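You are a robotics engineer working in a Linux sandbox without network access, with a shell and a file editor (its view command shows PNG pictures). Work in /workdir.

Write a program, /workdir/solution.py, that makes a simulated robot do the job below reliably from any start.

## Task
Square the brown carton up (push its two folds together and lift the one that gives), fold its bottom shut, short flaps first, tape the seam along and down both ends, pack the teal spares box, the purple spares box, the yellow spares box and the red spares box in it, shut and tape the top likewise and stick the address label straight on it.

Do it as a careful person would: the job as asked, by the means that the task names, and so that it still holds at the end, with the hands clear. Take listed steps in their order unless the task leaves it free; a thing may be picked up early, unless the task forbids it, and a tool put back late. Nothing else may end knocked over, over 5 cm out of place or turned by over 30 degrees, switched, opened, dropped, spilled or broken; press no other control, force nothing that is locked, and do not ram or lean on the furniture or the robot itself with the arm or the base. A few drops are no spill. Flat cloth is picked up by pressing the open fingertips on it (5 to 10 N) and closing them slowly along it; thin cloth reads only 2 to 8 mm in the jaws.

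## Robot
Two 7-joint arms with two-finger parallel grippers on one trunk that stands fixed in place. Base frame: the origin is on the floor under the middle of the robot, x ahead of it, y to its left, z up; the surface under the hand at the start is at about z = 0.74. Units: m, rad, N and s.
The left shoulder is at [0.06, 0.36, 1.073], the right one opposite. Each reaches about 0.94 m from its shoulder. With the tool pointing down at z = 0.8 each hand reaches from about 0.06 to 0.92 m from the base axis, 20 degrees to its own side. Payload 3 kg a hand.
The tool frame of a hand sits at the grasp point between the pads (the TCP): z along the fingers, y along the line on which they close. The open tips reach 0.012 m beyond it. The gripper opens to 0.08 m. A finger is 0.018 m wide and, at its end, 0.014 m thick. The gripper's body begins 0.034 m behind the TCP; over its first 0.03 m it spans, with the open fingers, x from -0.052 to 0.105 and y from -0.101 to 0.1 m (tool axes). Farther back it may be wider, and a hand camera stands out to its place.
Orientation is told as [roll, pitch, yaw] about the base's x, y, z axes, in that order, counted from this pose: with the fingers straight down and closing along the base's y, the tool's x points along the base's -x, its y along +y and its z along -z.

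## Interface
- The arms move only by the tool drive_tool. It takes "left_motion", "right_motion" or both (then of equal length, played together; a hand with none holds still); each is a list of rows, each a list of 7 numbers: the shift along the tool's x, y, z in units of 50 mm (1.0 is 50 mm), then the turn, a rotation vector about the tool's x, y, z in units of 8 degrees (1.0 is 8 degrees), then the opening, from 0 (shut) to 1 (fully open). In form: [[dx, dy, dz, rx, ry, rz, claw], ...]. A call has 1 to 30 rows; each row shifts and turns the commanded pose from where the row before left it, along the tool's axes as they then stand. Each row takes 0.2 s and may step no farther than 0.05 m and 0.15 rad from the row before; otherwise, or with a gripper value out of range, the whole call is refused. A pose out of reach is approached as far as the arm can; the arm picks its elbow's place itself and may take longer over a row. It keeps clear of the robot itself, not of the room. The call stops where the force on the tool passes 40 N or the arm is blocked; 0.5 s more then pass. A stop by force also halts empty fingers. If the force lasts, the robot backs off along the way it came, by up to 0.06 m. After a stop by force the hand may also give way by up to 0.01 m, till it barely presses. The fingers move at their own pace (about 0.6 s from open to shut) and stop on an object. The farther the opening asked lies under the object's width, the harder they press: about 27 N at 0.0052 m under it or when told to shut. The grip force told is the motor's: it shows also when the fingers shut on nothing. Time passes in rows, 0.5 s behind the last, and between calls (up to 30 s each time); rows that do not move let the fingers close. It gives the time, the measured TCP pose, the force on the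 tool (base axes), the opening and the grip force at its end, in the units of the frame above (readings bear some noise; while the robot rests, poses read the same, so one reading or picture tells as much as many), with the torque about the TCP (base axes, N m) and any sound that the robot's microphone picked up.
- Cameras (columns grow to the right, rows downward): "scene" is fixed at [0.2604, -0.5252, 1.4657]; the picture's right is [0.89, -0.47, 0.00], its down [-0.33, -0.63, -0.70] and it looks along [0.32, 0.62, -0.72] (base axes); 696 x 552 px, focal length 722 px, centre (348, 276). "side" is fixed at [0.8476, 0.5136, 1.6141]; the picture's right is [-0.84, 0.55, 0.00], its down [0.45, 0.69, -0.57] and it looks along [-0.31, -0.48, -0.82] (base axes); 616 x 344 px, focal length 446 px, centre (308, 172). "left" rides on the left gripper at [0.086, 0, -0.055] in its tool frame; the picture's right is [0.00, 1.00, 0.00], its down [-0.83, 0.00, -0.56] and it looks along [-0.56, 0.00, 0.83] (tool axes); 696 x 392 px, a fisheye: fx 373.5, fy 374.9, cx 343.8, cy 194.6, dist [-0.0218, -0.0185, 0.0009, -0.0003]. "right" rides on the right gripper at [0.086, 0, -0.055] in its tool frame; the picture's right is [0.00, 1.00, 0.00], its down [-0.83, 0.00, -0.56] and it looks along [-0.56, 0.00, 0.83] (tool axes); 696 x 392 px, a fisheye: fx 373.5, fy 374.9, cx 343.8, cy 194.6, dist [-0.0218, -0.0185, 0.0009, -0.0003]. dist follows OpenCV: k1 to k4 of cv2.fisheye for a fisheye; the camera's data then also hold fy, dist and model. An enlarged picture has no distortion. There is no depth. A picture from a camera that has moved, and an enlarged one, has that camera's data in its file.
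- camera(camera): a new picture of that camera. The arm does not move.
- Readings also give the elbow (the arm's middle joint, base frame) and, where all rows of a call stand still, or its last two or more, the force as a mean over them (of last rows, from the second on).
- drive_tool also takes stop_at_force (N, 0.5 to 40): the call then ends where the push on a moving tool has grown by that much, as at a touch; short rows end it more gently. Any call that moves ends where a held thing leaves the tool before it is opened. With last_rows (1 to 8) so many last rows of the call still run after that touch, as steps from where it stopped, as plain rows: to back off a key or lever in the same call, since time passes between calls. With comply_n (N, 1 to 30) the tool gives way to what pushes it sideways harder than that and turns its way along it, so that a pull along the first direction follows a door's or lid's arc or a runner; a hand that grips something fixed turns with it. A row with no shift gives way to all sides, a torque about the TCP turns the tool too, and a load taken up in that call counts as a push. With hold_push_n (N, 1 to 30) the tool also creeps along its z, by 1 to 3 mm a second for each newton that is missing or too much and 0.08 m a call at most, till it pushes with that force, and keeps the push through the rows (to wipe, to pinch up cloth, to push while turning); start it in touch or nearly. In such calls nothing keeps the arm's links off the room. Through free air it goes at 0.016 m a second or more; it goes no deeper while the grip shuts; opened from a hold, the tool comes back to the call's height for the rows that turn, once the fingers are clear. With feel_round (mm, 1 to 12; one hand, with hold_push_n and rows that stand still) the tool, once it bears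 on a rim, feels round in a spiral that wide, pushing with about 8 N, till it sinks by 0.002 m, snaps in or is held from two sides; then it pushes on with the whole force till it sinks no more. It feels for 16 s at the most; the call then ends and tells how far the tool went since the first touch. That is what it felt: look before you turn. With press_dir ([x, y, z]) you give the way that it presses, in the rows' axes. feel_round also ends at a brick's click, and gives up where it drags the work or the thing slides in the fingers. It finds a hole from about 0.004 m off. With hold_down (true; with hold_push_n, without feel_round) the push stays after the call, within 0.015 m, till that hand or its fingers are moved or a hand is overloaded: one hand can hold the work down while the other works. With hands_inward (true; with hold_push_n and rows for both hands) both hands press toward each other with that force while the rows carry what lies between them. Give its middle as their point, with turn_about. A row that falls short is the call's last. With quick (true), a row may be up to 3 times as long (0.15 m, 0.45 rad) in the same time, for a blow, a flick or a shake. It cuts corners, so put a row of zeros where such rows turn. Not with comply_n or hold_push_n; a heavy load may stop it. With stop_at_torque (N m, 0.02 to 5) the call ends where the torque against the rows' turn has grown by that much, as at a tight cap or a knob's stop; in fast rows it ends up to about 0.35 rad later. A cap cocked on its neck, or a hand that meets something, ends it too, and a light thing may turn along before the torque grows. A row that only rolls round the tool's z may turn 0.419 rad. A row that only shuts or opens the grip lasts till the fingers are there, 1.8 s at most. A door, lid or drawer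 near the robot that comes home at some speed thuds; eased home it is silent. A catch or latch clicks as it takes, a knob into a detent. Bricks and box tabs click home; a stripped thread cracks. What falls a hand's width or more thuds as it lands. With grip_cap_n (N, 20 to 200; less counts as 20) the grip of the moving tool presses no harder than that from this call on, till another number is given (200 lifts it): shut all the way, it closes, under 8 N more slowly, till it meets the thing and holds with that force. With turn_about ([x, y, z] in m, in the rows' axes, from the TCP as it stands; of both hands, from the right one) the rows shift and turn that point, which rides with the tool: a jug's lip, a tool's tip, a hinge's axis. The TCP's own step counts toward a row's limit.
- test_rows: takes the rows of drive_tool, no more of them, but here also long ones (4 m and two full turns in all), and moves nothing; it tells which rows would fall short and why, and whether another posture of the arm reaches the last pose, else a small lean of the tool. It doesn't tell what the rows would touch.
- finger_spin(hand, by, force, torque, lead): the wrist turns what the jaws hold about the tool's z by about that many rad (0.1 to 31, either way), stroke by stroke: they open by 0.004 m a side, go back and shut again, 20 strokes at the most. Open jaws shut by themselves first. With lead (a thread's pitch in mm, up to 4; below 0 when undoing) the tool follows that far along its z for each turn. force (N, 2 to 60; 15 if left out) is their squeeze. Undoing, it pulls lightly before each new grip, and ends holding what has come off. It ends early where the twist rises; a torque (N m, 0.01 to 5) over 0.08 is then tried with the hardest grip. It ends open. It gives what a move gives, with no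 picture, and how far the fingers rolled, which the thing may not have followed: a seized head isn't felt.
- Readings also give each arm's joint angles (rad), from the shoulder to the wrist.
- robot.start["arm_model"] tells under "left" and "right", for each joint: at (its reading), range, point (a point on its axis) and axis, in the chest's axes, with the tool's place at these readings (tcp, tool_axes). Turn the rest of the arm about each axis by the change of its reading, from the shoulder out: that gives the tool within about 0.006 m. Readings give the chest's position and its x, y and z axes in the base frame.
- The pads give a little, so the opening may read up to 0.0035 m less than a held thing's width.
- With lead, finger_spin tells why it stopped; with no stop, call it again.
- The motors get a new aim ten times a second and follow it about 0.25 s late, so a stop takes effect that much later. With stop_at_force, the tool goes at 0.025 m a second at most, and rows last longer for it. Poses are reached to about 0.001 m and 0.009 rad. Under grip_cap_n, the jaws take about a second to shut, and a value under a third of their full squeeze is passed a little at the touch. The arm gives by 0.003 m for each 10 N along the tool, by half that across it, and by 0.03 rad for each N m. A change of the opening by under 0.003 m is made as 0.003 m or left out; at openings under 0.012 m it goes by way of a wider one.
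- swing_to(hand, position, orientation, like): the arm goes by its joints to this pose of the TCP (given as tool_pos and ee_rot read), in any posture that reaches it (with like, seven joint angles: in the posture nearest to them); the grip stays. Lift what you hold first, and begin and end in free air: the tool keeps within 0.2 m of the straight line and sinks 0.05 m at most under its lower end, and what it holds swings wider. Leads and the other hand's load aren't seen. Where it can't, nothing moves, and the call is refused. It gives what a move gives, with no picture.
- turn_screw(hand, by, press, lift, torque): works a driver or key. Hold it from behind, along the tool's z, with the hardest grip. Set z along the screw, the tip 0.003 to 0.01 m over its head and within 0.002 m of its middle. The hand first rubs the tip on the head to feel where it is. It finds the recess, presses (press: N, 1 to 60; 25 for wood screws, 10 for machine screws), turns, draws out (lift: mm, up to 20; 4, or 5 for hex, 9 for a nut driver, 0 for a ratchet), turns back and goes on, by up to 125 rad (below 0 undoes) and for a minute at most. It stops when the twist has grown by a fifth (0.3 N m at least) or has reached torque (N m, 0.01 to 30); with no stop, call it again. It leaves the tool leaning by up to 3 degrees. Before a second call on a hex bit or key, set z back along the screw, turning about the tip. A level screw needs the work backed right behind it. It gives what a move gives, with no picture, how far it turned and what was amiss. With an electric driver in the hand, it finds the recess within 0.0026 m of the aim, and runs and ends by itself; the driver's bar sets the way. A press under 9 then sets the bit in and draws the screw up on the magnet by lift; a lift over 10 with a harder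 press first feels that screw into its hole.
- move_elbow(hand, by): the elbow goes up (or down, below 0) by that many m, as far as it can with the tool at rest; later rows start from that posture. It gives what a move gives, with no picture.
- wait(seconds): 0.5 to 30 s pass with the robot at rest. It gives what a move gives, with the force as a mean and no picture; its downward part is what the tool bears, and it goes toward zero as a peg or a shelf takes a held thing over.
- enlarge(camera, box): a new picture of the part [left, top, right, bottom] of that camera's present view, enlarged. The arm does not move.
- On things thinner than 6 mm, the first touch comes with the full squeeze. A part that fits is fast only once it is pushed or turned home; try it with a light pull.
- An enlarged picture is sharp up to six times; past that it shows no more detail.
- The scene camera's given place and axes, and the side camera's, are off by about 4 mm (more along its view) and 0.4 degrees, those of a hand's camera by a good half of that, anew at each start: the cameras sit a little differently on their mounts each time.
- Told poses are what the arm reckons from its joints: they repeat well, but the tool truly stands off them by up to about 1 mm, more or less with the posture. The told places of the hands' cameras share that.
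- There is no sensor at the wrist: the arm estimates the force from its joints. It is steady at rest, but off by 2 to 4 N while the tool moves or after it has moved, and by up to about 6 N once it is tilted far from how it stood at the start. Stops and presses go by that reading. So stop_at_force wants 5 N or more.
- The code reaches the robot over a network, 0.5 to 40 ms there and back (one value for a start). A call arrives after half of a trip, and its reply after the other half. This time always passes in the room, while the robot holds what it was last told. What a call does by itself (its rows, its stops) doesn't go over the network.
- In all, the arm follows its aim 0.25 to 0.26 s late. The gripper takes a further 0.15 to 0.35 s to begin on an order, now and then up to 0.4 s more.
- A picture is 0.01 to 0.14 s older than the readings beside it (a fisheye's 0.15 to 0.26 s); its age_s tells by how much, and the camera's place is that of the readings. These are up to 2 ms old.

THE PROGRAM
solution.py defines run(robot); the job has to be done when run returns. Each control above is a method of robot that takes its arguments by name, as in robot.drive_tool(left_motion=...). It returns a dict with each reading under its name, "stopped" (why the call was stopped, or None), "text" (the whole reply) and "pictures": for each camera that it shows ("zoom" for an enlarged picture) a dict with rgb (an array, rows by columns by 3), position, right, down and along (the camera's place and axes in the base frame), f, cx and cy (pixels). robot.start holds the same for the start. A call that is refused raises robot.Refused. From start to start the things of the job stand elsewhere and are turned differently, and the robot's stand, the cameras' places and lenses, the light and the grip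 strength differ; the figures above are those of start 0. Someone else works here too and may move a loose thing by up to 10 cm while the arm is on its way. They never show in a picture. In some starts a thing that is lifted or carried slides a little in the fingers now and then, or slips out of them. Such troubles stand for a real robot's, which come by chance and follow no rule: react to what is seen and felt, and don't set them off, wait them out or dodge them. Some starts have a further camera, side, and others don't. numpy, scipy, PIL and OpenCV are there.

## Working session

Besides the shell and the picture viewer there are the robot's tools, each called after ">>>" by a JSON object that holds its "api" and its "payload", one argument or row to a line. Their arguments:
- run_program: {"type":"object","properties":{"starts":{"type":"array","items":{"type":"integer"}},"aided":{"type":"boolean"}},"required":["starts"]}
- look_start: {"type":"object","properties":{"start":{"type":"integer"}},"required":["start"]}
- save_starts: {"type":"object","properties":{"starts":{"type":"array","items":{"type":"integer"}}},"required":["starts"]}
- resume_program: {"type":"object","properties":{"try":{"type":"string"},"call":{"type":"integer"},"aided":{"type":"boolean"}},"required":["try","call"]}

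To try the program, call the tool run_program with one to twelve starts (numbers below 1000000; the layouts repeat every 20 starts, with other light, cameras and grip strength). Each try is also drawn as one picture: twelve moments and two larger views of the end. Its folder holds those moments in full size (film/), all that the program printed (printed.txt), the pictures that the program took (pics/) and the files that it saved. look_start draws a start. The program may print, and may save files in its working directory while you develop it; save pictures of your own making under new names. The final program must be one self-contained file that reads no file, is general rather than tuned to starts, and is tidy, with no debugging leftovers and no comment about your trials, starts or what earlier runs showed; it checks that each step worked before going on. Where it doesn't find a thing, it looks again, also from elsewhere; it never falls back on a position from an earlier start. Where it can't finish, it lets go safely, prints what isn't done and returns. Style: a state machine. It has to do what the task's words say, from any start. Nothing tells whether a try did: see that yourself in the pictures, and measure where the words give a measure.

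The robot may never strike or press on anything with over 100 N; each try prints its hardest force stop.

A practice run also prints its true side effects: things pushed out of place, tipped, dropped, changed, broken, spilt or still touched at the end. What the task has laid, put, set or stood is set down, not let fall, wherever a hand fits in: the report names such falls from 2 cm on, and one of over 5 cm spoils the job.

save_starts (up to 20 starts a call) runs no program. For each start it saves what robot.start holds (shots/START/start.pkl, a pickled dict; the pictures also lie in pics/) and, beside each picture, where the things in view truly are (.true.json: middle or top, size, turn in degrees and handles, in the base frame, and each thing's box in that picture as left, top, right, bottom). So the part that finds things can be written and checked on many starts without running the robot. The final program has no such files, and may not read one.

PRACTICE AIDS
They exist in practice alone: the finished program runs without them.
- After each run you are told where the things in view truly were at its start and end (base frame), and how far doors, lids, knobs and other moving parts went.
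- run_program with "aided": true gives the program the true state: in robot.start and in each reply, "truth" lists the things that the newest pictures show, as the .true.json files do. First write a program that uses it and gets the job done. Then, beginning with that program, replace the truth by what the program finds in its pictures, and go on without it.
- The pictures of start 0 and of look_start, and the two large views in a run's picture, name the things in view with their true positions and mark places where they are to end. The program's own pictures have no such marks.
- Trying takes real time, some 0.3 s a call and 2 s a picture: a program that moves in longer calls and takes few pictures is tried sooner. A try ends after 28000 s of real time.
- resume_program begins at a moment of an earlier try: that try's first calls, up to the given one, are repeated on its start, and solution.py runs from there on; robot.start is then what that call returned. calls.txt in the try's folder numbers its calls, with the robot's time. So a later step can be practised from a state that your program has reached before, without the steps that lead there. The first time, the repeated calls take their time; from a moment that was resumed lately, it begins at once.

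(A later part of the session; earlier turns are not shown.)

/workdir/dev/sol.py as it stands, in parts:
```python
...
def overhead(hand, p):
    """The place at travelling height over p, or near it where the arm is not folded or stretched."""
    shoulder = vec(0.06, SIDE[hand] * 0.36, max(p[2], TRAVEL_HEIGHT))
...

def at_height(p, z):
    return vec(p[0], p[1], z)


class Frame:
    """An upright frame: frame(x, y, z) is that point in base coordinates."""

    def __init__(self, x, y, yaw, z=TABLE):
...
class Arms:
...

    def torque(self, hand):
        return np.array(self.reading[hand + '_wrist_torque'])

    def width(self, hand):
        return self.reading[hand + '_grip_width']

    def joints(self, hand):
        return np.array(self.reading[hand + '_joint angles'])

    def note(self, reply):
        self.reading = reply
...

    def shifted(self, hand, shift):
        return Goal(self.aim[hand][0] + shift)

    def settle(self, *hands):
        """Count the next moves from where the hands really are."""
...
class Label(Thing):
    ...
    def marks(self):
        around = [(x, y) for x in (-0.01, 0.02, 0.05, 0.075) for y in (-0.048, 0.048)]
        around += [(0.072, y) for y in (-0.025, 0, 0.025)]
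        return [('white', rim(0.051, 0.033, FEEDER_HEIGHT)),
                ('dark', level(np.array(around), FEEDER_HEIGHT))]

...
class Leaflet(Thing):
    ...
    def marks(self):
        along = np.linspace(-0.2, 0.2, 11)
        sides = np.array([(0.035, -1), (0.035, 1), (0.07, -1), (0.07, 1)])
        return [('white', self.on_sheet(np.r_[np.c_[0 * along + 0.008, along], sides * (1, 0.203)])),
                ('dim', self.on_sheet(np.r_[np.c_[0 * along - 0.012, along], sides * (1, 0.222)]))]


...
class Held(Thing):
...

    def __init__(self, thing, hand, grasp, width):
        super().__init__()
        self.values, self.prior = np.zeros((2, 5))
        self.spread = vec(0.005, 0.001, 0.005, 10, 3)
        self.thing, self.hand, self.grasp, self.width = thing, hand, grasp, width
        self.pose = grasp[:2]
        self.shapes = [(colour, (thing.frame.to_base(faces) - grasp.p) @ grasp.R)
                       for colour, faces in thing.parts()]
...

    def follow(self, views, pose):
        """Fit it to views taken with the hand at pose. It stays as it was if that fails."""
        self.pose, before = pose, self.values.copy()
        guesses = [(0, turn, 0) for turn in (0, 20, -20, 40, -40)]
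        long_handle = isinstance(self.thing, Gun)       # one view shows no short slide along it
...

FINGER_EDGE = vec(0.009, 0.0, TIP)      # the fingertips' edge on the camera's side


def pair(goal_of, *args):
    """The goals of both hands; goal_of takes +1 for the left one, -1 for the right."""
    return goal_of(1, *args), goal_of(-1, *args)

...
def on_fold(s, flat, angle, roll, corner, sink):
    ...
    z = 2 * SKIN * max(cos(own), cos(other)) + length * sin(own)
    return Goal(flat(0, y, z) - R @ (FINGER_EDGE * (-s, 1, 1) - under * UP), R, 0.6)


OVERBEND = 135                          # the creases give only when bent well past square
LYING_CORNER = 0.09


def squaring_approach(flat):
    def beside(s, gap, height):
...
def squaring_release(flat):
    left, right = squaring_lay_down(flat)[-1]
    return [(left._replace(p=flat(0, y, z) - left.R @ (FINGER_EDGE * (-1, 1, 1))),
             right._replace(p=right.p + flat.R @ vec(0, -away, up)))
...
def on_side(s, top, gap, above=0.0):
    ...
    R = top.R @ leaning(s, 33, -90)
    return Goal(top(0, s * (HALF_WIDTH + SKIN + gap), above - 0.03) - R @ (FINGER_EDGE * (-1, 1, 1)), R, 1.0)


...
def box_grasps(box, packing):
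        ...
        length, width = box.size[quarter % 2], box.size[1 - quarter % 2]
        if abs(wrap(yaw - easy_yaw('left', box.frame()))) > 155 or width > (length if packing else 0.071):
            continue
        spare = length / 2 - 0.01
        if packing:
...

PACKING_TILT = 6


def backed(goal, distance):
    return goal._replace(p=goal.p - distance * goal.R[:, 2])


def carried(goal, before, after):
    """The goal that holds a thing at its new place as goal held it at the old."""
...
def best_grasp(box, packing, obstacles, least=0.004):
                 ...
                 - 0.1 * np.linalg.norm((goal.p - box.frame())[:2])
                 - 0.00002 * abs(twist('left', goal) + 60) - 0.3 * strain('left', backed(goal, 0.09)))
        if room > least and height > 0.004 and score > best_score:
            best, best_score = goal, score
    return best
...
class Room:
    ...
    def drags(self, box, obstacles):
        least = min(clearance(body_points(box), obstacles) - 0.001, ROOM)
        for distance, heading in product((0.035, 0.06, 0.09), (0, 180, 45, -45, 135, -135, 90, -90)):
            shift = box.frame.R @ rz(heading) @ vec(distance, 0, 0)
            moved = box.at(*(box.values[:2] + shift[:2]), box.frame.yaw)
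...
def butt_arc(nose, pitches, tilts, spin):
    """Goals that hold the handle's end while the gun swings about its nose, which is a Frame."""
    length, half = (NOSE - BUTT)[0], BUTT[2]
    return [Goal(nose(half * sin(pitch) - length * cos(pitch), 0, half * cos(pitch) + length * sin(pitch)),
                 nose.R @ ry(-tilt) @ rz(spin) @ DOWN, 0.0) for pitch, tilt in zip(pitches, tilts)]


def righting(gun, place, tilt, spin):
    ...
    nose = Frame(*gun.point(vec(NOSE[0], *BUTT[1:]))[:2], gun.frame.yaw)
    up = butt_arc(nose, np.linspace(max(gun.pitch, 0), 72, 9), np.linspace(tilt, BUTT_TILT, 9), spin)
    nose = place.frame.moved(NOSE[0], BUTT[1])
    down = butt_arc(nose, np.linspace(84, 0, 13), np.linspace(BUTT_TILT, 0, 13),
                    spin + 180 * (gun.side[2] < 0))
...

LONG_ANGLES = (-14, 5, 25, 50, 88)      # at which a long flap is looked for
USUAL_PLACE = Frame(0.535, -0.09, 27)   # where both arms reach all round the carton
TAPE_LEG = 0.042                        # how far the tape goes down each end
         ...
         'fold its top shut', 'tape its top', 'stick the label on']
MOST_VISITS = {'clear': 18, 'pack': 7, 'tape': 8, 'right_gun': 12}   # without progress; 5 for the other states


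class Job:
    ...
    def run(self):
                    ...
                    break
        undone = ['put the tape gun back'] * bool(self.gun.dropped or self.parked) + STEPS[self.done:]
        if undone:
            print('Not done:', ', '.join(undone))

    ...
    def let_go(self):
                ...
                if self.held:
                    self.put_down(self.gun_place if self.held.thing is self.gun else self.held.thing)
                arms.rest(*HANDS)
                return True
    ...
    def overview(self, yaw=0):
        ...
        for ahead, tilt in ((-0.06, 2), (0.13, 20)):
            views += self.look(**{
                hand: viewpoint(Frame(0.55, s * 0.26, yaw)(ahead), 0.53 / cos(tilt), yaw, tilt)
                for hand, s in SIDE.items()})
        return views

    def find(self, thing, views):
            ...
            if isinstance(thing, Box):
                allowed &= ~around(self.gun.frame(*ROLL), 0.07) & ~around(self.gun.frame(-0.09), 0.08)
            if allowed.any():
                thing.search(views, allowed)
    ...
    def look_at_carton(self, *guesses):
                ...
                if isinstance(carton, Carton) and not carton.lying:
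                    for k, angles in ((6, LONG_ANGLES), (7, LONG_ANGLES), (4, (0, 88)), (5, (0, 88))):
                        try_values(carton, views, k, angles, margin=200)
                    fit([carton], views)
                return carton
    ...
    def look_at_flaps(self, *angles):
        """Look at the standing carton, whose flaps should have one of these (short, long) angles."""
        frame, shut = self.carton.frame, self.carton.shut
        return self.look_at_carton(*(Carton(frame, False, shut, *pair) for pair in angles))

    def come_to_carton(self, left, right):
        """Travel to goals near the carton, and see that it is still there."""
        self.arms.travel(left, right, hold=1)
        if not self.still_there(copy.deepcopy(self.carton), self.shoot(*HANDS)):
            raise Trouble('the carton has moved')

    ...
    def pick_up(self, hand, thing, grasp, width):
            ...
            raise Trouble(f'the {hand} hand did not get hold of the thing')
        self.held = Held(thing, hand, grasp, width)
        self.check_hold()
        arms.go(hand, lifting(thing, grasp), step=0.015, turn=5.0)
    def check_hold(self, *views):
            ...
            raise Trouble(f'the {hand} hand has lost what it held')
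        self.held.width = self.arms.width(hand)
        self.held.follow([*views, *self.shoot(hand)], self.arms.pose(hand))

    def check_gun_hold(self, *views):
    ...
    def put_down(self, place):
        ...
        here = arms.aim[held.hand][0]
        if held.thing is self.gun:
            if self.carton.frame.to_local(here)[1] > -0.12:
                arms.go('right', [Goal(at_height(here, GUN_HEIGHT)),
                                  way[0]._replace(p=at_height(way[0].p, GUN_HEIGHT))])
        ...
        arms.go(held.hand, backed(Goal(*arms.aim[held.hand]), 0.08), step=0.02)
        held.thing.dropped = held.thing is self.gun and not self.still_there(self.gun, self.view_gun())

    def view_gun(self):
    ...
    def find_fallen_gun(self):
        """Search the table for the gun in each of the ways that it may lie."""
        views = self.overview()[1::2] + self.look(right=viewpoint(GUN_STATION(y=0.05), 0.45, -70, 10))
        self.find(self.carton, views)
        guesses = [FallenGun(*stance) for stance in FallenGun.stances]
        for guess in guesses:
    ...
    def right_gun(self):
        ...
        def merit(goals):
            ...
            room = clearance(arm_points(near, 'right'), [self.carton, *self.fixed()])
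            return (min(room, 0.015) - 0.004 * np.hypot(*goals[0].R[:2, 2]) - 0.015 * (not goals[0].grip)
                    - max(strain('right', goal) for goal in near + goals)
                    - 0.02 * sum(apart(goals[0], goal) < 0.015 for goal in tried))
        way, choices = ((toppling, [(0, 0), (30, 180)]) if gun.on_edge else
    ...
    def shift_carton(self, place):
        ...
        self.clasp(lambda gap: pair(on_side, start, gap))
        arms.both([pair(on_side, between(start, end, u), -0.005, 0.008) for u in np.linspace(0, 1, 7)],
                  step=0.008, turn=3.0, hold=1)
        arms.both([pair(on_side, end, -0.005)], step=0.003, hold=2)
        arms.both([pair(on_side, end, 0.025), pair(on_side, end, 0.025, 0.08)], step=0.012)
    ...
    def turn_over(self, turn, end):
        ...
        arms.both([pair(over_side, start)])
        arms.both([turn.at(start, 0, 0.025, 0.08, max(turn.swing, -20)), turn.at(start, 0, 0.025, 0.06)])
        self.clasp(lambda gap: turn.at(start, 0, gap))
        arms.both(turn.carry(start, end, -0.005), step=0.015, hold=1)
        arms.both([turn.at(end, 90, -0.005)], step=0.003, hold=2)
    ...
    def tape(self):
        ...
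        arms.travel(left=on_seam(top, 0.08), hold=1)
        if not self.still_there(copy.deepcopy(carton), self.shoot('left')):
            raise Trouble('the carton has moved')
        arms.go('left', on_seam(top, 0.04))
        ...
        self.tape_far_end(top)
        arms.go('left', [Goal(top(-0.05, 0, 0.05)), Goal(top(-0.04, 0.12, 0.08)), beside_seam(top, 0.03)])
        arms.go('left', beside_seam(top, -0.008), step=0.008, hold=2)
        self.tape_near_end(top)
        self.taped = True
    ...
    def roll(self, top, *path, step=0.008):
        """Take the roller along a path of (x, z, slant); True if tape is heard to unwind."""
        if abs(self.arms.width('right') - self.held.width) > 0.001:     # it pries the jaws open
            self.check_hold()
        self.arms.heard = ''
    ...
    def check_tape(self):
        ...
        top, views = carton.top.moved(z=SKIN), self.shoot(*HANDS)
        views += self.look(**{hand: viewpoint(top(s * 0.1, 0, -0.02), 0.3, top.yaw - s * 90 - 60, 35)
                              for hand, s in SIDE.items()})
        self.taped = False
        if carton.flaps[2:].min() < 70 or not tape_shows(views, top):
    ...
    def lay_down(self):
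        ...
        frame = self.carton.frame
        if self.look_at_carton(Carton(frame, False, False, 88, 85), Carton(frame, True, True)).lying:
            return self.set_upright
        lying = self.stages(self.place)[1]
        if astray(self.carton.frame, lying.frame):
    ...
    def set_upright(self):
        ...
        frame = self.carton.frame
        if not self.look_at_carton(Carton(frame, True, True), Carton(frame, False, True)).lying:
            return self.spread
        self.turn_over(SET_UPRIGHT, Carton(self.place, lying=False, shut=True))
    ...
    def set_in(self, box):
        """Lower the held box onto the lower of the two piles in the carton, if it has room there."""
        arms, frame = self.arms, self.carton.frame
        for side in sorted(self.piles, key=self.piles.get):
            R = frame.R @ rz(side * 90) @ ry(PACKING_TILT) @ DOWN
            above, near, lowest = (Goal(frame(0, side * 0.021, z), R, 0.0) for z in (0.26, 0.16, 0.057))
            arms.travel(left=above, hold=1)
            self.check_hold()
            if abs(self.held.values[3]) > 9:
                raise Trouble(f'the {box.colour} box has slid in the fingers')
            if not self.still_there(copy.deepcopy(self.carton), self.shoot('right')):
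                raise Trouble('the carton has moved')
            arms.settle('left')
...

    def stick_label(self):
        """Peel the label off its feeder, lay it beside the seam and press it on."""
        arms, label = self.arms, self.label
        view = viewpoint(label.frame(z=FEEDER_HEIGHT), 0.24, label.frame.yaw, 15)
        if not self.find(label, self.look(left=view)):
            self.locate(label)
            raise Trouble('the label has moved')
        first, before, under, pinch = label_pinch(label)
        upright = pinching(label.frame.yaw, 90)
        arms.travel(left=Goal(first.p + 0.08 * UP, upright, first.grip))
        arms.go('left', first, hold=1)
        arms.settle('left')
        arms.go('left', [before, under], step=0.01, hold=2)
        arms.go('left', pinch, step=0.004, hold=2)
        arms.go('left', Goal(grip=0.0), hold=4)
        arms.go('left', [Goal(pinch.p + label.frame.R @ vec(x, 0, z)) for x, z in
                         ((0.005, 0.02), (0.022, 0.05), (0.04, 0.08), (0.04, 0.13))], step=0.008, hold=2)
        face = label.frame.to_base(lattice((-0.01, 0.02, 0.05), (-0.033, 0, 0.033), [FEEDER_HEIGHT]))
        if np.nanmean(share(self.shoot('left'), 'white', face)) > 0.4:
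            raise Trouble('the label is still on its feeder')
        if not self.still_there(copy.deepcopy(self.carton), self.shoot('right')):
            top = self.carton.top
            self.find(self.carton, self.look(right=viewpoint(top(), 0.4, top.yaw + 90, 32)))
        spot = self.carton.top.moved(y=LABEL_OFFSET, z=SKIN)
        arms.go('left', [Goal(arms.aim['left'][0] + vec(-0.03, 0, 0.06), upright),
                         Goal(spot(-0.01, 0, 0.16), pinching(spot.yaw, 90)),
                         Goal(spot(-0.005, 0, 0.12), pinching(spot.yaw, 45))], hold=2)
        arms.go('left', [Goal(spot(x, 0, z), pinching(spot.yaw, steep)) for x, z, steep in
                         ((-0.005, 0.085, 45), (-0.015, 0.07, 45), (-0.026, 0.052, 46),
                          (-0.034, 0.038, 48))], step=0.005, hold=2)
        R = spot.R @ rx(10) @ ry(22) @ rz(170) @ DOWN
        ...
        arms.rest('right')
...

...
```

```bash
cd /workdir/dev; cat > t1.py <<'E'
from w import *
d=rundir(116,74)
c=ck(d,357)
best=None
for n in (3,6,9,12,15):
    try: vs,T=load(d,n)
    except Exception: continue
    v=vs[0]; lf=c['leaflet']
    g=np.stack(np.meshgrid(np.linspace(.297,0,420),np.linspace(.21,-.21,594),indexing='ij'),-1).reshape(-1,2)
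    uv=v.project(lf.frame.to_base(lf.on_sheet(g))).reshape(420,594,2)
    s=sample(v.open,uv).mean(); print(n,s)
vs,T=load(d,380)
import copy
k=copy.deepcopy(ck(d,357)['carton']); 
a=draw(vs[0],[k],1.3); fit([k],vs,reaches=(12,6,6)); print(k.values); save([a,draw(vs[0],[k],1.3)])
E
python3 t1.py; ls /workdir/v | head -50
```

```text
3 0.1100816
6 0.6678811
9 0.55045015
12 0.42825493
[  0.5255  -0.0928  27.9717  -4.6106  -2.1669   0.       7.8125 -14.9636]
m.png
```

View /workdir/v/m.png

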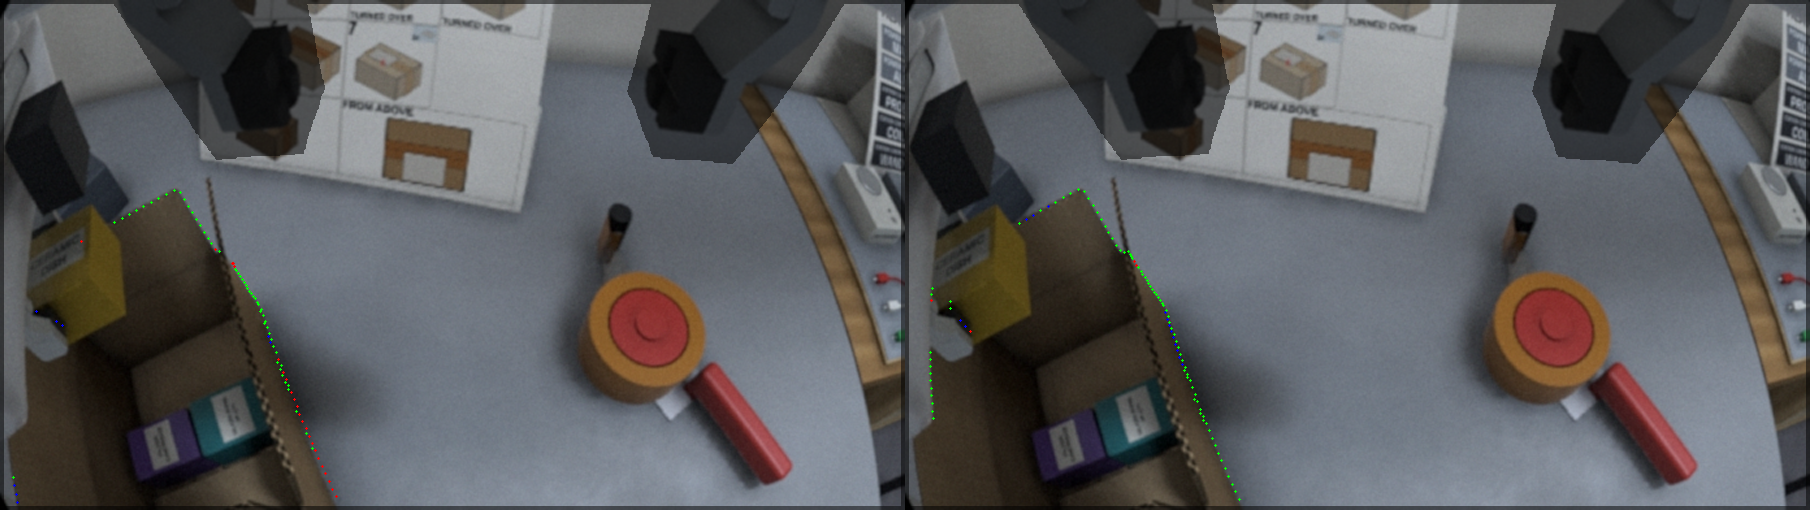

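```bash
cd /workdir/dev; cat > t1.py <<'E'
from w import *
import re,copy
rows=[]
for d in sorted(glob.glob('/workdir/runs/116_*')):
    L=open(d+'/log.txt').read().split('\n'); st=None
    for i,l in enumerate(L):
        m=re.match(r'\[(\d+)\|\d+s\] (\w+)',l)
        if m: st=m[2]; n0=int(m[1]); continue
        m=re.match(r'\s+(\d+) (near|MOVED) Carton',l)
        if m:
            nxt=[int(x[1]) for x in (re.match(r'\[(\d+)\|',y) for y in L[i:]) if x][0]
            c=ck(d,nxt)['carton']; n=int(m[1])
            ns=(n-1,n) if st in('spread','fold_short','fold_long') else (n,)
            vs,T=load(d,*ns); out=[]
            for sk,fl in ((None,None),(.5,3),(.5,10)):
                k=copy.deepcopy(c)
                if sk: k.prior[:]=k.values; k.spread[3]=sk; k.spread[4:]=fl
                fit([k],vs,reaches=(12,6,6)); s=k.values-c.values
                out+=[np.hypot(*s[:2])*1e3,abs(s[2]),k.support]
            rows.append((st,out))
for st in sorted({r[0] for r in rows}):
    a=np.array([r[1] for r in rows if r[0]==st])
    print(st,len(a),*[f"| d {a[:,j].mean():.1f}/{a[:,j].max():.1f} yaw {a[:,j+1].max():.1f} s {a[:,j+2].min():.2f}" for j in (0,3,6)])
E
python3 t1.py; cat > unused.py <<'E'
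import ast,re,collections
s=open('/workdir/dev/sol.py').read(); t=ast.parse(s)
words=collections.Counter()
for n in ast.walk(t):
    if isinstance(n,ast.Name) and isinstance(n.ctx,ast.Load): words[n.id]+=1
    if isinstance(n,ast.Attribute) and isinstance(n.ctx,ast.Load): words[n.attr]+=1
for n in ast.walk(t):
    if isinstance(n,(ast.FunctionDef,ast.ClassDef)) and not words[n.name] and not n.name.startswith('__'): print('def',n.name,n.lineno)
    if isinstance(n,ast.Attribute) and isinstance(n.ctx,ast.Store) and not words[n.attr]: print('attr',n.attr,n.lineno)
    if isinstance(n,ast.Name) and isinstance(n.ctx,ast.Store) and not words[n.id] and n.id!='_': print('name',n.id,n.lineno)
    if isinstance(n,ast.FunctionDef):
        used={x.id for x in ast.walk(n) if isinstance(x,ast.Name) and isinstance(x.ctx,ast.Load)}
        for a in n.args.args:
            if a.arg not in used and a.arg!='self': print('arg',n.name,a.arg)
        for x in ast.walk(n):
            if isinstance(x,ast.Name) and isinstance(x.ctx,ast.Store) and x.id not in used and x.id!='_': print('local',n.name,x.id)
print('long',[(i+1,len(l)) for i,l in enumerate(s.split('\n')) if len(l)>100])
E
python3 unused.py
```

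```text
fold_long 20 | d 0.9/1.9 yaw 1.4 s 0.95 | d 0.9/1.9 yaw 1.4 s 0.95 | d 0.9/1.9 yaw 1.4 s 0.95
fold_short 20 | d 0.8/1.6 yaw 0.8 s 0.75 | d 0.8/1.7 yaw 0.8 s 0.75 | d 0.8/1.7 yaw 0.7 s 0.74
pack 42 | d 1.8/9.7 yaw 0.9 s 0.62 | d 1.2/2.9 yaw 0.8 s 0.67 | d 1.8/4.8 yaw 0.9 s 0.63
spread 20 | d 1.0/2.0 yaw 1.3 s 0.95 | d 1.0/1.9 yaw 1.3 s 0.95 | d 1.0/1.9 yaw 1.3 s 0.95
stick_label 10 | d 0.9/1.6 yaw 0.2 s 0.97 | d 0.9/1.5 yaw 0.2 s 0.97 | d 0.8/1.4 yaw 0.2 s 0.98
tape 20 | d 2.2/5.1 yaw 1.7 s 0.85 | d 2.1/4.8 yaw 1.7 s 0.86 | d 2.2/5.0 yaw 1.7 s 0.86
def torque 169
def joints 175
def shifted 240
long [(80, 101), (829, 101), (1044, 109), (1122, 106), (1213, 102), (1253, 101), (1315, 107), (1326, 101), (1414, 111), (1452, 102), (1480, 101), (1516, 102), (1554, 102), (1561, 101), (1627, 103), (1763, 102), (1789, 105), (1870, 103), (1881, 105), (1969, 106), (2037, 101), (2049, 101), (2088, 101), (2092, 104), (2128, 105), (2129, 101), (2155, 104)]
```

```bash
cd /workdir; sed -n '/stick_label/,$p' runs/106_start47/log.txt | cut -c1-190 | head -40; grep -n "stick_label" runs/106_start47/trace.txt | sed -E 's/ q\[[^]]*\] el\[[^]]*\]//g' | cut -c1-210 | head -24; ls runs/106_start47/ck* | tail -7
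```

```text
[468|1035s] stick_label
!! stick_label: the label is still on its feeder
[482|1062s] stick_label
      TWIST left 98 161 ['run:1402', 'f:103', 'stick_label:2055']
    486 stick_label:2056 drive_tool   ['left hand out of reach, approached as far as the arm can: row 1 (row 1: the arm is stretched; short by 0.01 m and 0.07 rad)']
!! stick_label: a pose was out of reach
[492|1083s] stick_label
      TWIST left 98 161 ['run:1402', 'f:103', 'stick_label:2055']
    498 stick_label:2056 drive_tool   ['left hand out of reach, approached as far as the arm can: row 1 (row 1: the arm is stretched; short by 0.01 m and 0.07 rad)']
!! stick_label: a pose was out of reach
[504|1112s] stick_label
      TWIST left 98 161 ['run:1402', 'f:103', 'stick_label:2055']
    510 stick_label:2056 drive_tool   ['left hand out of reach, approached as far as the arm can: row 1 (row 1: the arm is stretched; short by 0.01 m and 0.07 rad)']
!! stick_label: a pose was out of reach
[516|1142s] stick_label
      TWIST left 98 161 ['run:1402', 'f:103', 'stick_label:2055']
    522 stick_label:2056 drive_tool   ['left hand out of reach, approached as far as the arm can: row 1 (row 1: the arm is stretched; short by 0.01 m and 0.07 rad)']
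!! stick_label: a pose was out of reach
!! Not done: stick the label on
END done 6 {('lay_down', 1, 4): 3, ('stick_label', 2, 0): 6} 1173s
332:469 1038s stick_label:2050>look:1441 L[0.719 0.144 0.972] F[0.9 0.0 -0.2] T[-0.18 0.15 -0.09] w0.0799 g0.0  
333:471 1042s stick_label:2055 L[0.642 0.132 0.948] F[-0.3 0.9 -0.2] T[-0.26 0.1 0.05] w0.0439 g0.0  
334:472 1044s stick_label:2056 L[0.642 0.131 0.868] F[0.7 0.7 -0.7] T[-0.09 0.13 -0.08] w0.0439 g0.1  
335:473 1046s stick_label:2058 L[0.672 0.137 0.825] F[0.9 0.3 0.3] T[-0.06 0.11 -0.11] w0.0439 g0.2  
336:474 1048s stick_label:2059 L[0.68 0.138 0.847] F[0.5 0.0 -0.8] T[-0.03 0.05 -0.12] w0.0439 g0.0  
337:475 1050s stick_label:2060 L[0.68 0.138 0.847] F[1.2 -0.8 -0.3] T[0.12 0.23 0.02] w0.0 g17.7  
338:476 1055s stick_label:2061 L[0.72 0.145 0.977] F[1.3 0.3 -0.7] T[0.05 0.17 -0.17] w0.0 g16.6  
344:483 1065s stick_label:2050>look:1441 L[0.72 0.144 0.971] F[-0.2 -0.1 -0.3] T[-0.26 -0.03 0.05] w0.0799 g0.0  
345:485 1070s stick_label:2055 L[0.83 0.161 0.947] F[1.1 -0.6 -0.3] T[-0.16 0.09 0.04] w0.0439 g0.1  
346:486 1071s stick_label:2056 L[0.83 0.16 0.941] F[0.3 0.7 -1.4] T[-0.21 0.02 0.0] w0.0439 g0.0  
353:493 1089s stick_label:2050>look:1441 L[0.753 0.15 0.971] F[1.2 2.1 0.4] T[-0.31 0.16 -0.04] w0.0799 g0.0  
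354:494 1090s stick_label:2050>look:1441 L[0.753 0.15 0.971] F[1.1 2.0 0.7] T[-0.3 0.18 -0.05] w0.0799 g0.0  
355:496 1097s stick_label:2055 L[0.707 0.184 1.068] F[-0.5 0.6 0.0] T[-0.25 -0.03 -0.07] w0.0439 g0.1  
356:497 1102s stick_label:2055 L[0.83 0.162 0.948] F[-0.6 0.0 0.0] T[-0.12 -0.09 -0.01] w0.0439 g0.0  
357:498 1102s stick_label:2056 L[0.829 0.162 0.941] F[0.8 -0.6 0.8] T[-0.2 0.13 -0.08] w0.0439 g0.0  
364:505 1119s stick_label:2050>look:1441 L[0.753 0.148 0.971] F[0.8 1.8 -0.4] T[-0.22 0.18 -0.06] w0.0799 g0.0  
365:506 1120s stick_label:2050>look:1441 L[0.753 0.148 0.972] F[0.7 1.7 0.0] T[-0.2 0.19 -0.04] w0.0799 g0.0  
366:508 1126s stick_label:2055 L[0.706 0.183 1.07] F[1.3 -0.3 -0.3] T[-0.21 0.1 0.03] w0.0439 g0.0  
367:509 1131s stick_label:2055 L[0.83 0.161 0.947] F[0.5 0.0 -0.6] T[-0.23 0.05 -0.04] w0.0439 g0.1  
368:510 1132s stick_label:2056 L[0.83 0.161 0.942] F[-0.6 -0.4 0.4] T[-0.19 -0.01 0.05] w0.0439 g0.1  
375:517 1148s stick_label:2050>look:1441 L[0.754 0.15 0.972] F[0.2 0.3 -1.0] T[-0.07 0.03 -0.11] w0.0799 g0.3  
376:518 1149s stick_label:2050>look:1441 L[0.754 0.15 0.972] F[0.1 0.2 -0.8] T[-0.05 0.02 -0.11] w0.0799 g0.1  
377:520 1156s stick_label:2055 L[0.707 0.183 1.07] F[0.7 1.0 0.2] T[-0.39 0.07 0.07] w0.0439 g0.1  
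378:521 1160s stick_label:2055 L[0.831 0.161 0.948] F[0.8 -0.2 -0.4] T[-0.18 0.08 -0.05] w0.0439 g0.0  
runs/106_start47/ck399.pkl
runs/106_start47/ck456.pkl
runs/106_start47/ck468.pkl
runs/106_start47/ck482.pkl
runs/106_start47/ck492.pkl
runs/106_start47/ck504.pkl
runs/106_start47/ck516.pkl
```

```bash
cd /workdir/dev; cat > e1.py <<'E'
from ed import *
sub(1,'''    """The place at travelling height over p, or near it where the arm is not folded or stretched."""''',
'''    """The place at travelling height over p, or the nearest one that the arm reaches easily."""''',
'''    def torque(self, hand):
        return np.array(self.reading[hand + '_wrist_torque'])

''','',
'''    def joints(self, hand):
        return np.array(self.reading[hand + '_joint angles'])

''','',
'''    def shifted(self, hand, shift):
        return Goal(self.aim[hand][0] + shift)

''','')
sub(3,'''        along = np.linspace(-0.2, 0.2, 11)
        sides = np.array([(0.035, -1), (0.035, 1), (0.07, -1), (0.07, 1)])
        return [('white', self.on_sheet(np.r_[np.c_[0 * along + 0.008, along], sides * (1, 0.203)])),
                ('dim', self.on_sheet(np.r_[np.c_[0 * along - 0.012, along], sides * (1, 0.222)]))]
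''','''        def border(foot, side):
            return self.on_sheet(np.array([*product([foot], np.linspace(-0.2, 0.2, 11)),
                                           *product((0.035, 0.07), (-side, side))]))
        return [('white', border(0.008, 0.203)), ('dim', border(-0.012, 0.222))]
''',
'''        around = [(x, y) for x in (-0.01, 0.02, 0.05, 0.075) for y in (-0.048, 0.048)]
        around += [(0.072, y) for y in (-0.025, 0, 0.025)]
''','''        feeder = [*product((-0.01, 0.02, 0.05, 0.075), (-0.048, 0.048)),
                  *product([0.072], (-0.025, 0, 0.025))]
''','''level(np.array(around), FEEDER_HEIGHT)''','''level(np.array(feeder), FEEDER_HEIGHT)''',
'''    def __init__(self, thing, hand, grasp, width):
        super().__init__()''','''    def __init__(self, thing, hand, grasp):
        super().__init__()''',
'''        self.thing, self.hand, self.grasp, self.width = thing, hand, grasp, width
        self.pose = grasp[:2]
''','''        self.thing, self.hand, self.grasp = thing, hand, grasp
        self.pose, self.opening = grasp[:2], 0.0        # the hand's, at the last look
''',
'''    def follow(self, views, pose):
        """Fit it to views taken with the hand at pose. It stays as it was if that fails."""
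        self.pose, before = pose, self.values.copy()
''','''    def follow(self, views, pose, opening):
        """Fit it to views taken with the hand at pose. It stays as it was if that fails."""
        self.pose, self.opening, before = pose, opening, self.values.copy()
''')
sub(4,'''    return Goal(top(0, s * (HALF_WIDTH + SKIN + gap), above - 0.03) - R @ (FINGER_EDGE * (-1, 1, 1)), R, 1.0)
''','''    tips = top(0, s * (HALF_WIDTH + SKIN + gap), above - 0.03)
    return Goal(tips - R @ OTHER_EDGE, R, 1.0)
''',
'''FINGER_EDGE = vec(0.009, 0.0, TIP)      # the fingertips' edge on the camera's side
''','''FINGER_EDGE = vec(0.009, 0.0, TIP)      # the fingertips' edge on the camera's side
OTHER_EDGE = vec(-0.009, 0.0, TIP)
OVERBEND = 135                          # the creases give only when bent well past square
LYING_CORNER = 0.09                     # where the squared carton's left wall comes to stand
PACKING_TILT = 6
''',
'''OVERBEND = 135                          # the creases give only when bent well past square
LYING_CORNER = 0.09


def squaring_approach''','''def squaring_approach''',
'''PACKING_TILT = 6


def backed(goal, distance):
    return goal._replace(p=goal.p - distance * goal.R[:, 2])


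''','',
'''left.R @ (FINGER_EDGE * (-1, 1, 1)))''','''left.R @ OTHER_EDGE)''',
'''    return Goal(flat(0, y, z) - R @ (FINGER_EDGE * (-s, 1, 1) - under * UP), R, 0.6)''',
'''    edge = OTHER_EDGE if s > 0 else FINGER_EDGE
    return Goal(flat(0, y, z) - R @ (edge - under * UP), R, 0.6)''',
'''        if abs(wrap(yaw - easy_yaw('left', box.frame()))) > 155 or width > (length if packing else 0.071):
            continue
''','''        too_wide = width > (length if packing else 0.071)
        if too_wide or abs(wrap(yaw - easy_yaw('left', box.frame()))) > 155:
            continue
''',
'''                 - 0.00002 * abs(twist('left', goal) + 60) - 0.3 * strain('left', backed(goal, 0.09)))
''','''                 - 0.00002 * abs(twist('left', goal) + 60)
                 - 0.3 * strain('left', backed(goal, 0.09)))
''',
'''        for distance, heading in product((0.035, 0.06, 0.09), (0, 180, 45, -45, 135, -135, 90, -90)):
''','''        headings = 0, 180, 45, -45, 135, -135, 90, -90
        for distance, heading in product((0.035, 0.06, 0.09), headings):
''',
'''    return [Goal(nose(half * sin(pitch) - length * cos(pitch), 0, half * cos(pitch) + length * sin(pitch)),
                 nose.R @ ry(-tilt) @ rz(spin) @ DOWN, 0.0) for pitch, tilt in zip(pitches, tilts)]
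''','''    return [Goal(nose(*ry(pitch) @ vec(-length, 0, half)), nose.R @ ry(-tilt) @ rz(spin) @ DOWN, 0.0)
            for pitch, tilt in zip(pitches, tilts)]
''','''    return [Goal(nose(*ry(pitch) @ vec(-length, 0, half)), nose.R @ ry(-tilt) @ rz(spin) @ DOWN, 0.0)
            for pitch, tilt in zip(pitches, tilts)]
''','''    return [Goal(nose(*ry(pitch) @ butt), nose.R @ ry(-tilt) @ rz(spin) @ DOWN, 0.0)
            for pitch, tilt in zip(pitches, tilts)]
''','''    length, half = (NOSE - BUTT)[0], BUTT[2]
''','''    butt = (BUTT - NOSE) * (1, 0, 1)
''',
'''    up = butt_arc(nose, np.linspace(max(gun.pitch, 0), 72, 9), np.linspace(tilt, BUTT_TILT, 9), spin)
''','''    up = butt_arc(nose, np.linspace(max(gun.pitch, 0), 72, 9), np.linspace(tilt, BUTT_TILT, 9),
                  spin)
''')
sub(1,'''def at_height(p, z):
    return vec(p[0], p[1], z)
''','''def at_height(p, z):
    return vec(p[0], p[1], z)


def backed(goal, distance):
    return goal._replace(p=goal.p - distance * goal.R[:, 2])
''')
sub(5,'''MOST_VISITS = {'clear': 18, 'pack': 7, 'tape': 8, 'right_gun': 12}   # without progress; 5 for the other states
''','''MOST_VISITS = {'clear': 18, 'pack': 7, 'tape': 8, 'right_gun': 12}      # 5 for the other states
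''',
'''        undone = ['put the tape gun back'] * bool(self.gun.dropped or self.parked) + STEPS[self.done:]
        if undone:
''','''        undone = STEPS[self.done:]
        if self.gun.dropped or self.parked:
            undone.append('put the tape gun back')
        if undone:
''',
'''                    self.put_down(self.gun_place if self.held.thing is self.gun else self.held.thing)
''','''                    thing = self.held.thing
                    self.put_down(self.gun_place if thing is self.gun else thing)
''',
'''                allowed &= ~around(self.gun.frame(*ROLL), 0.07) & ~around(self.gun.frame(-0.09), 0.08)
''','''                gun = self.gun.frame
                allowed &= ~around(gun(*ROLL), 0.07) & ~around(gun(-0.09), 0.08)
''',
'''                    for k, angles in ((6, LONG_ANGLES), (7, LONG_ANGLES), (4, (0, 88)), (5, (0, 88))):
                        try_values(carton, views, k, angles, margin=200)
''','''                    for k, angles in FLAP_ANGLES.items():
                        try_values(carton, views, k, angles, margin=200)
''',
'''LONG_ANGLES = (-14, 5, 25, 50, 88)      # at which a long flap is looked for
''','''FLAP_ANGLES = {6: (-14, 5, 25, 50, 88), 7: (-14, 5, 25, 50, 88),        # where flaps are looked for,
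               4: (0, 88), 5: (0, 88)}                                  # by the carton's values
''',
'''        """Look at the standing carton, whose flaps should have one of these (short, long) angles."""
''','''        """Look at the standing carton, expecting its flaps at one of these (short, long) angles."""
''',
'''        return self.look_at_carton(*(Carton(frame, False, shut, *pair) for pair in angles))

''','''        return self.look_at_carton(*(Carton(frame, False, shut, *flaps) for flaps in angles))

    def carton_stays(self, *hands):
        """True if these hands' cameras show the carton as it was last seen."""
        seen = copy.deepcopy(self.carton)
        seen.prior[:] = seen.values
        seen.spread[3], seen.spread[4:] = 0.5, 3.0
        return self.still_there(seen, self.shoot(*hands))

''',
'''        if not self.still_there(copy.deepcopy(self.carton), self.shoot(*HANDS)):
''','''        if not self.carton_stays(*HANDS):
''',
'''        if not self.still_there(copy.deepcopy(carton), self.shoot('left')):
''','''        if not self.carton_stays('left'):
''',
'''            if not self.still_there(copy.deepcopy(self.carton), self.shoot('right')):
                raise''','''            if not self.carton_stays('right'):
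                raise''',
'''        self.held = Held(thing, hand, grasp, width)
''','''        self.held = Held(thing, hand, grasp)
''',
'''        self.held.width = self.arms.width(hand)
        self.held.follow([*views, *self.shoot(hand)], self.arms.pose(hand))
''','''        self.held.follow([*views, *self.shoot(hand)], self.arms.pose(hand), self.arms.width(hand))
''',
'''        if abs(self.arms.width('right') - self.held.width) > 0.001:     # it pries the jaws open
''','''        if abs(self.arms.width('right') - self.held.opening) > 0.001:   # the gun has sagged in the jaws
''','''        if abs(self.arms.width('right') - self.held.opening) > 0.001:   # the gun has sagged in the jaws
''','''        if abs(self.arms.width('right') - self.held.opening) > 0.001:   # the gun has sagged
''',
'''        held.thing.dropped = held.thing is self.gun and not self.still_there(self.gun, self.view_gun())
''','''        if held.thing is self.gun:
            self.gun.dropped = not self.still_there(self.gun, self.view_gun())
''',
'''        views = self.overview()[1::2] + self.look(right=viewpoint(GUN_STATION(y=0.05), 0.45, -70, 10))
''','''        views = self.overview()[1::2]
        views += self.look(right=viewpoint(GUN_STATION(y=0.05), 0.45, -70, 10))
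''',
'''            return (min(room, 0.015) - 0.004 * np.hypot(*goals[0].R[:2, 2]) - 0.015 * (not goals[0].grip)
''','''            return (min(room, 0.015) - 0.004 * np.hypot(*goals[0].R[:2, 2])
                    - 0.015 * (not goals[0].grip)
''',
'''        arms.both([pair(on_side, between(start, end, u), -0.005, 0.008) for u in np.linspace(0, 1, 7)],
                  step=0.008, turn=3.0, hold=1)
''','''        arms.both([pair(on_side, between(start, end, u), -0.005, 0.008)
                   for u in np.linspace(0, 1, 7)], step=0.008, turn=3.0, hold=1)
''',
'''        arms.both([turn.at(start, 0, 0.025, 0.08, max(turn.swing, -20)), turn.at(start, 0, 0.025, 0.06)])
''','''        arms.both([turn.at(start, 0, 0.025, 0.08, max(turn.swing, -20)),
                   turn.at(start, 0, 0.025, 0.06)])
''',
'''        arms.go('left', [Goal(top(-0.05, 0, 0.05)), Goal(top(-0.04, 0.12, 0.08)), beside_seam(top, 0.03)])
''','''        arms.go('left', [Goal(top(-0.05, 0, 0.05)), Goal(top(-0.04, 0.12, 0.08)),
                         beside_seam(top, 0.03)])
''',
'''        views += self.look(**{hand: viewpoint(top(s * 0.1, 0, -0.02), 0.3, top.yaw - s * 90 - 60, 35)
                              for hand, s in SIDE.items()})
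''','''        views += self.look(**{
            hand: viewpoint(top(s * 0.1, 0, -0.02), 0.3, top.yaw - s * 90 - 60, 35)
            for hand, s in SIDE.items()})
''',
'''        if self.look_at_carton(Carton(frame, False, False, 88, 85), Carton(frame, True, True)).lying:
            return self.set_upright
''','''        if self.look_at_carton(Carton(frame, lying=False, shut=False, short=88, long=85),
                               Carton(frame, lying=True, shut=True)).lying:
            return self.set_upright
''',
'''        if not self.look_at_carton(Carton(frame, True, True), Carton(frame, False, True)).lying:
''','''        if not self.look_at_carton(Carton(frame, lying=True, shut=True),
                                   Carton(frame, lying=False, shut=True)).lying:
''',
'''            above, near, lowest = (Goal(frame(0, side * 0.021, z), R, 0.0) for z in (0.26, 0.16, 0.057))
''','''            above, near, lowest = (Goal(frame(0, side * 0.021, z), R, 0.0)
                                   for z in (0.26, 0.16, 0.057))
''',
'''        """Lower the held box onto the lower of the two piles in the carton, if it has room there."""
''','''        """Set the held box on the lower of the two piles in the carton, or else on the other."""
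''')
between(5,'    def stick_label(self):','    def finish(self):','''    def stick_label(self):
        """Peel the label off its feeder, lay it beside the seam and press it on."""
        self.peel_label()
        if not self.carton_stays('right'):
            top = self.carton.top
            self.find(self.carton, self.look(right=viewpoint(top(), 0.4, top.yaw + 90, 32)))
        spot = self.carton.top.moved(y=LABEL_OFFSET, z=SKIN)
        self.lay_label(spot)
        self.press_label(spot)
        return self.finish

    def peel_label(self):
        """Pinch the label's free end with the left hand, and draw it up over the feeder."""
        arms, label = self.arms, self.label
        view = viewpoint(label.frame(z=FEEDER_HEIGHT), 0.24, label.frame.yaw, 15)
        if not self.find(label, self.look(left=view)):
            self.locate(label)
            raise Trouble('the label has moved')
        first, before, under, pinch = label_pinch(label)
        upright = pinching(label.frame.yaw, 90)
        arms.travel(left=Goal(first.p + 0.08 * UP, upright, first.grip))
        arms.go('left', first, hold=1)
        arms.settle('left')
        arms.go('left', [before, under], step=0.01, hold=2)
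        arms.go('left', pinch, step=0.004, hold=2)
        arms.go('left', Goal(grip=0.0), hold=4)
        way = (0.005, 0, 0.02), (0.022, 0, 0.05), (0.04, 0, 0.08), (0.04, 0, 0.13)
        arms.go('left', [Goal(pinch.p + label.frame.R @ shift) for shift in way],
                step=0.008, hold=2)
        face = lattice((-0.01, 0.02, 0.05), (-0.033, 0, 0.033), [FEEDER_HEIGHT])
        if np.nanmean(share(self.shoot('left'), 'white', label.frame.to_base(face))) > 0.4:
            raise Trouble('the label is still on its feeder')

    def lay_label(self, spot):
        """Set the label's far end down, hold it with the right hand, and draw the left one out."""
        arms = self.arms
        arms.go('left', [Goal(arms.aim['left'][0] + vec(-0.03, 0, 0.06),
                              pinching(self.label.frame.yaw, 90)),
                         Goal(spot(-0.01, 0, 0.16), pinching(spot.yaw, 90)),
                         Goal(spot(-0.005, 0, 0.12), pinching(spot.yaw, 45))], hold=2)
        arms.go('left', [Goal(spot(x, 0, z), pinching(spot.yaw, steep)) for x, z, steep in
                         ((-0.005, 0.085, 45), (-0.015, 0.07, 45), (-0.026, 0.052, 46),
                          (-0.034, 0.038, 48))], step=0.005, hold=2)
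        R = spot.R @ rx(10) @ ry(22) @ rz(170) @ DOWN
        touching = spot(0.046, 0, 0.009 * sin(22) + 0.014 * sin(10)) - TIP * R[:, 2]
        away = Goal(spot(0.13, -0.12, 0.13), rz(160) @ DOWN, 0.0)
        arms.travel(right=away)
        arms.go('right', [Goal(spot(0.1, 0, 0.06), R), Goal(touching + 0.02 * UP)], hold=1)
        arms.go('right', Goal(touching - 0.004 * UP), step=0.004, hold=2)
        arms.go('left', Goal(spot(-0.03, 0, 0.04), grip=0.15), hold=3)
        arms.go('left', Goal(spot(-0.065, 0, 0.045)), step=0.003, hold=2)
        arms.go('left', Goal(spot(-0.104, 0.02, 0.1)))
        arms.go('right', [Goal(spot(0.06, 0, 0.05)), away])
        arms.rest('right')

    def press_label(self, spot):
        """Press the label on in three places with the left hand's fingertips."""
        arms = self.arms
        arms.travel(left=Goal(spot(0.04, 0, 0.04), spot.R @ DOWN, 0.0))
        for x in (0.04, 0.0, -0.04):
            arms.go('left', [Goal(spot(x, 0, 0.03)), Goal(spot(x, 0, TIP - 0.004))],
                    step=0.006, hold=2)
            arms.go('left', Goal(spot(x, 0, 0.04)), step=0.01)

''')
E
python3 e1.py; cd ..; python3 src/build.py; python3 dev/unused.py; cd dev; python3 -c "
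from sol import *
g=FallenGun(0,0); print(butt_arc(Frame(.5,0,10),[30],[5],0)[0].p, Frame(.5,0,10)(BUTT[2]*sin(30)-(NOSE-BUTT)[0]*cos(30),0,BUTT[2]*cos(30)+(NOSE-BUTT)[0]*sin(30)))
import good_110 as o
print([np.abs(np.sort(a[1],0)-np.sort(b[1],0)).max() for a,b in zip(Leaflet().marks()+Label().marks(),o.Leaflet().marks()+o.Label().marks())])"
```

```text
long [(1401, 101)]
[ 0.26737427 -0.04101819  0.90986474] [ 0.26737427 -0.04101819  0.90986474]
[np.float64(0.0), np.float64(0.0), np.float64(0.0), np.float64(0.0)]
```

```bash
cd /workdir; ls; ls dev; wc -l src/*.py solution.py dev/sol.py; cd dev; python3 unused.py
```

```text
dev
pics
runs
shots
solution.py
src
start0
v
B
D
L
S
T
__pycache__
c1.py
c2.py
e.py
e1.py
ed.py
ends.py
exp.py
fin.py
g1.py
good_110.py
gt.py
gun0.npy
gun1.npy
gun10.npy
gun11.npy
gun12.npy
gun13.npy
gun14.npy
gun15.npy
gun16.npy
gun17.npy
gun18.npy
gun19.npy
gun2.npy
gun3.npy
gun4.npy
gun5.npy
gun6.npy
gun7.npy
gun8.npy
gun9.npy
harness.py
k1.py
k10.py
k4.py
k5.py
k6.py
k7.py
k8.py
k9.py
kin.py
lay.py
lay2.py
lib.py
lib0.py
m.py
meas1.py
montage.py
ortho.py
sol.py
src_096
src_110
steps.py
t.py
t1.py
t_c.py
t_draw.py
t_flap.py
t_gunheld.py
t_handle.py
t_held.py
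t_plan.py
t_tape.py
t_wall.py
unused.py
v1.py
v2.py
v3.py
w.py
     3 src/build.py
   272 src/p1_base.py
   301 src/p2_vision.py
   341 src/p3_things.py
   484 src/p4_poses.py
   804 src/p5_job.py
  2135 solution.py
  2202 dev/sol.py
  6542 total
long [(1401, 101)]
```

```bash
cd /workdir; grep -n "FLAP_ANGLES" src/*.py; cat dev/S; cat src/build.py
```

```text
src/p5_job.py:3:FLAP_ANGLES = {6: (-14, 5, 25, 50, 88), 7: (-14, 5, 25, 50, 88),        # where flaps are looked for,
src/p5_job.py:155:                    for k, angles in FLAP_ANGLES.items():
#!/bin/bash
# S [args of harness.main]: build and install the dev stub
cd /workdir; python3 src/build.py; python3 -m pyflakes dev/sol.py 2>/dev/null
cat > solution.py <<EOT
import sys; sys.path.insert(0,'/workdir/dev')
import harness
def run(robot): harness.main(robot,$1)
EOT
python3 -c "import sys; sys.path.insert(0,'dev'); import sol"
import glob
s=''.join(open(f).read() for f in sorted(glob.glob('/workdir/src/p[0-9]_*.py')))
open('/workdir/dev/sol.py','w').write(s.rstrip('\n')+'\n')
```

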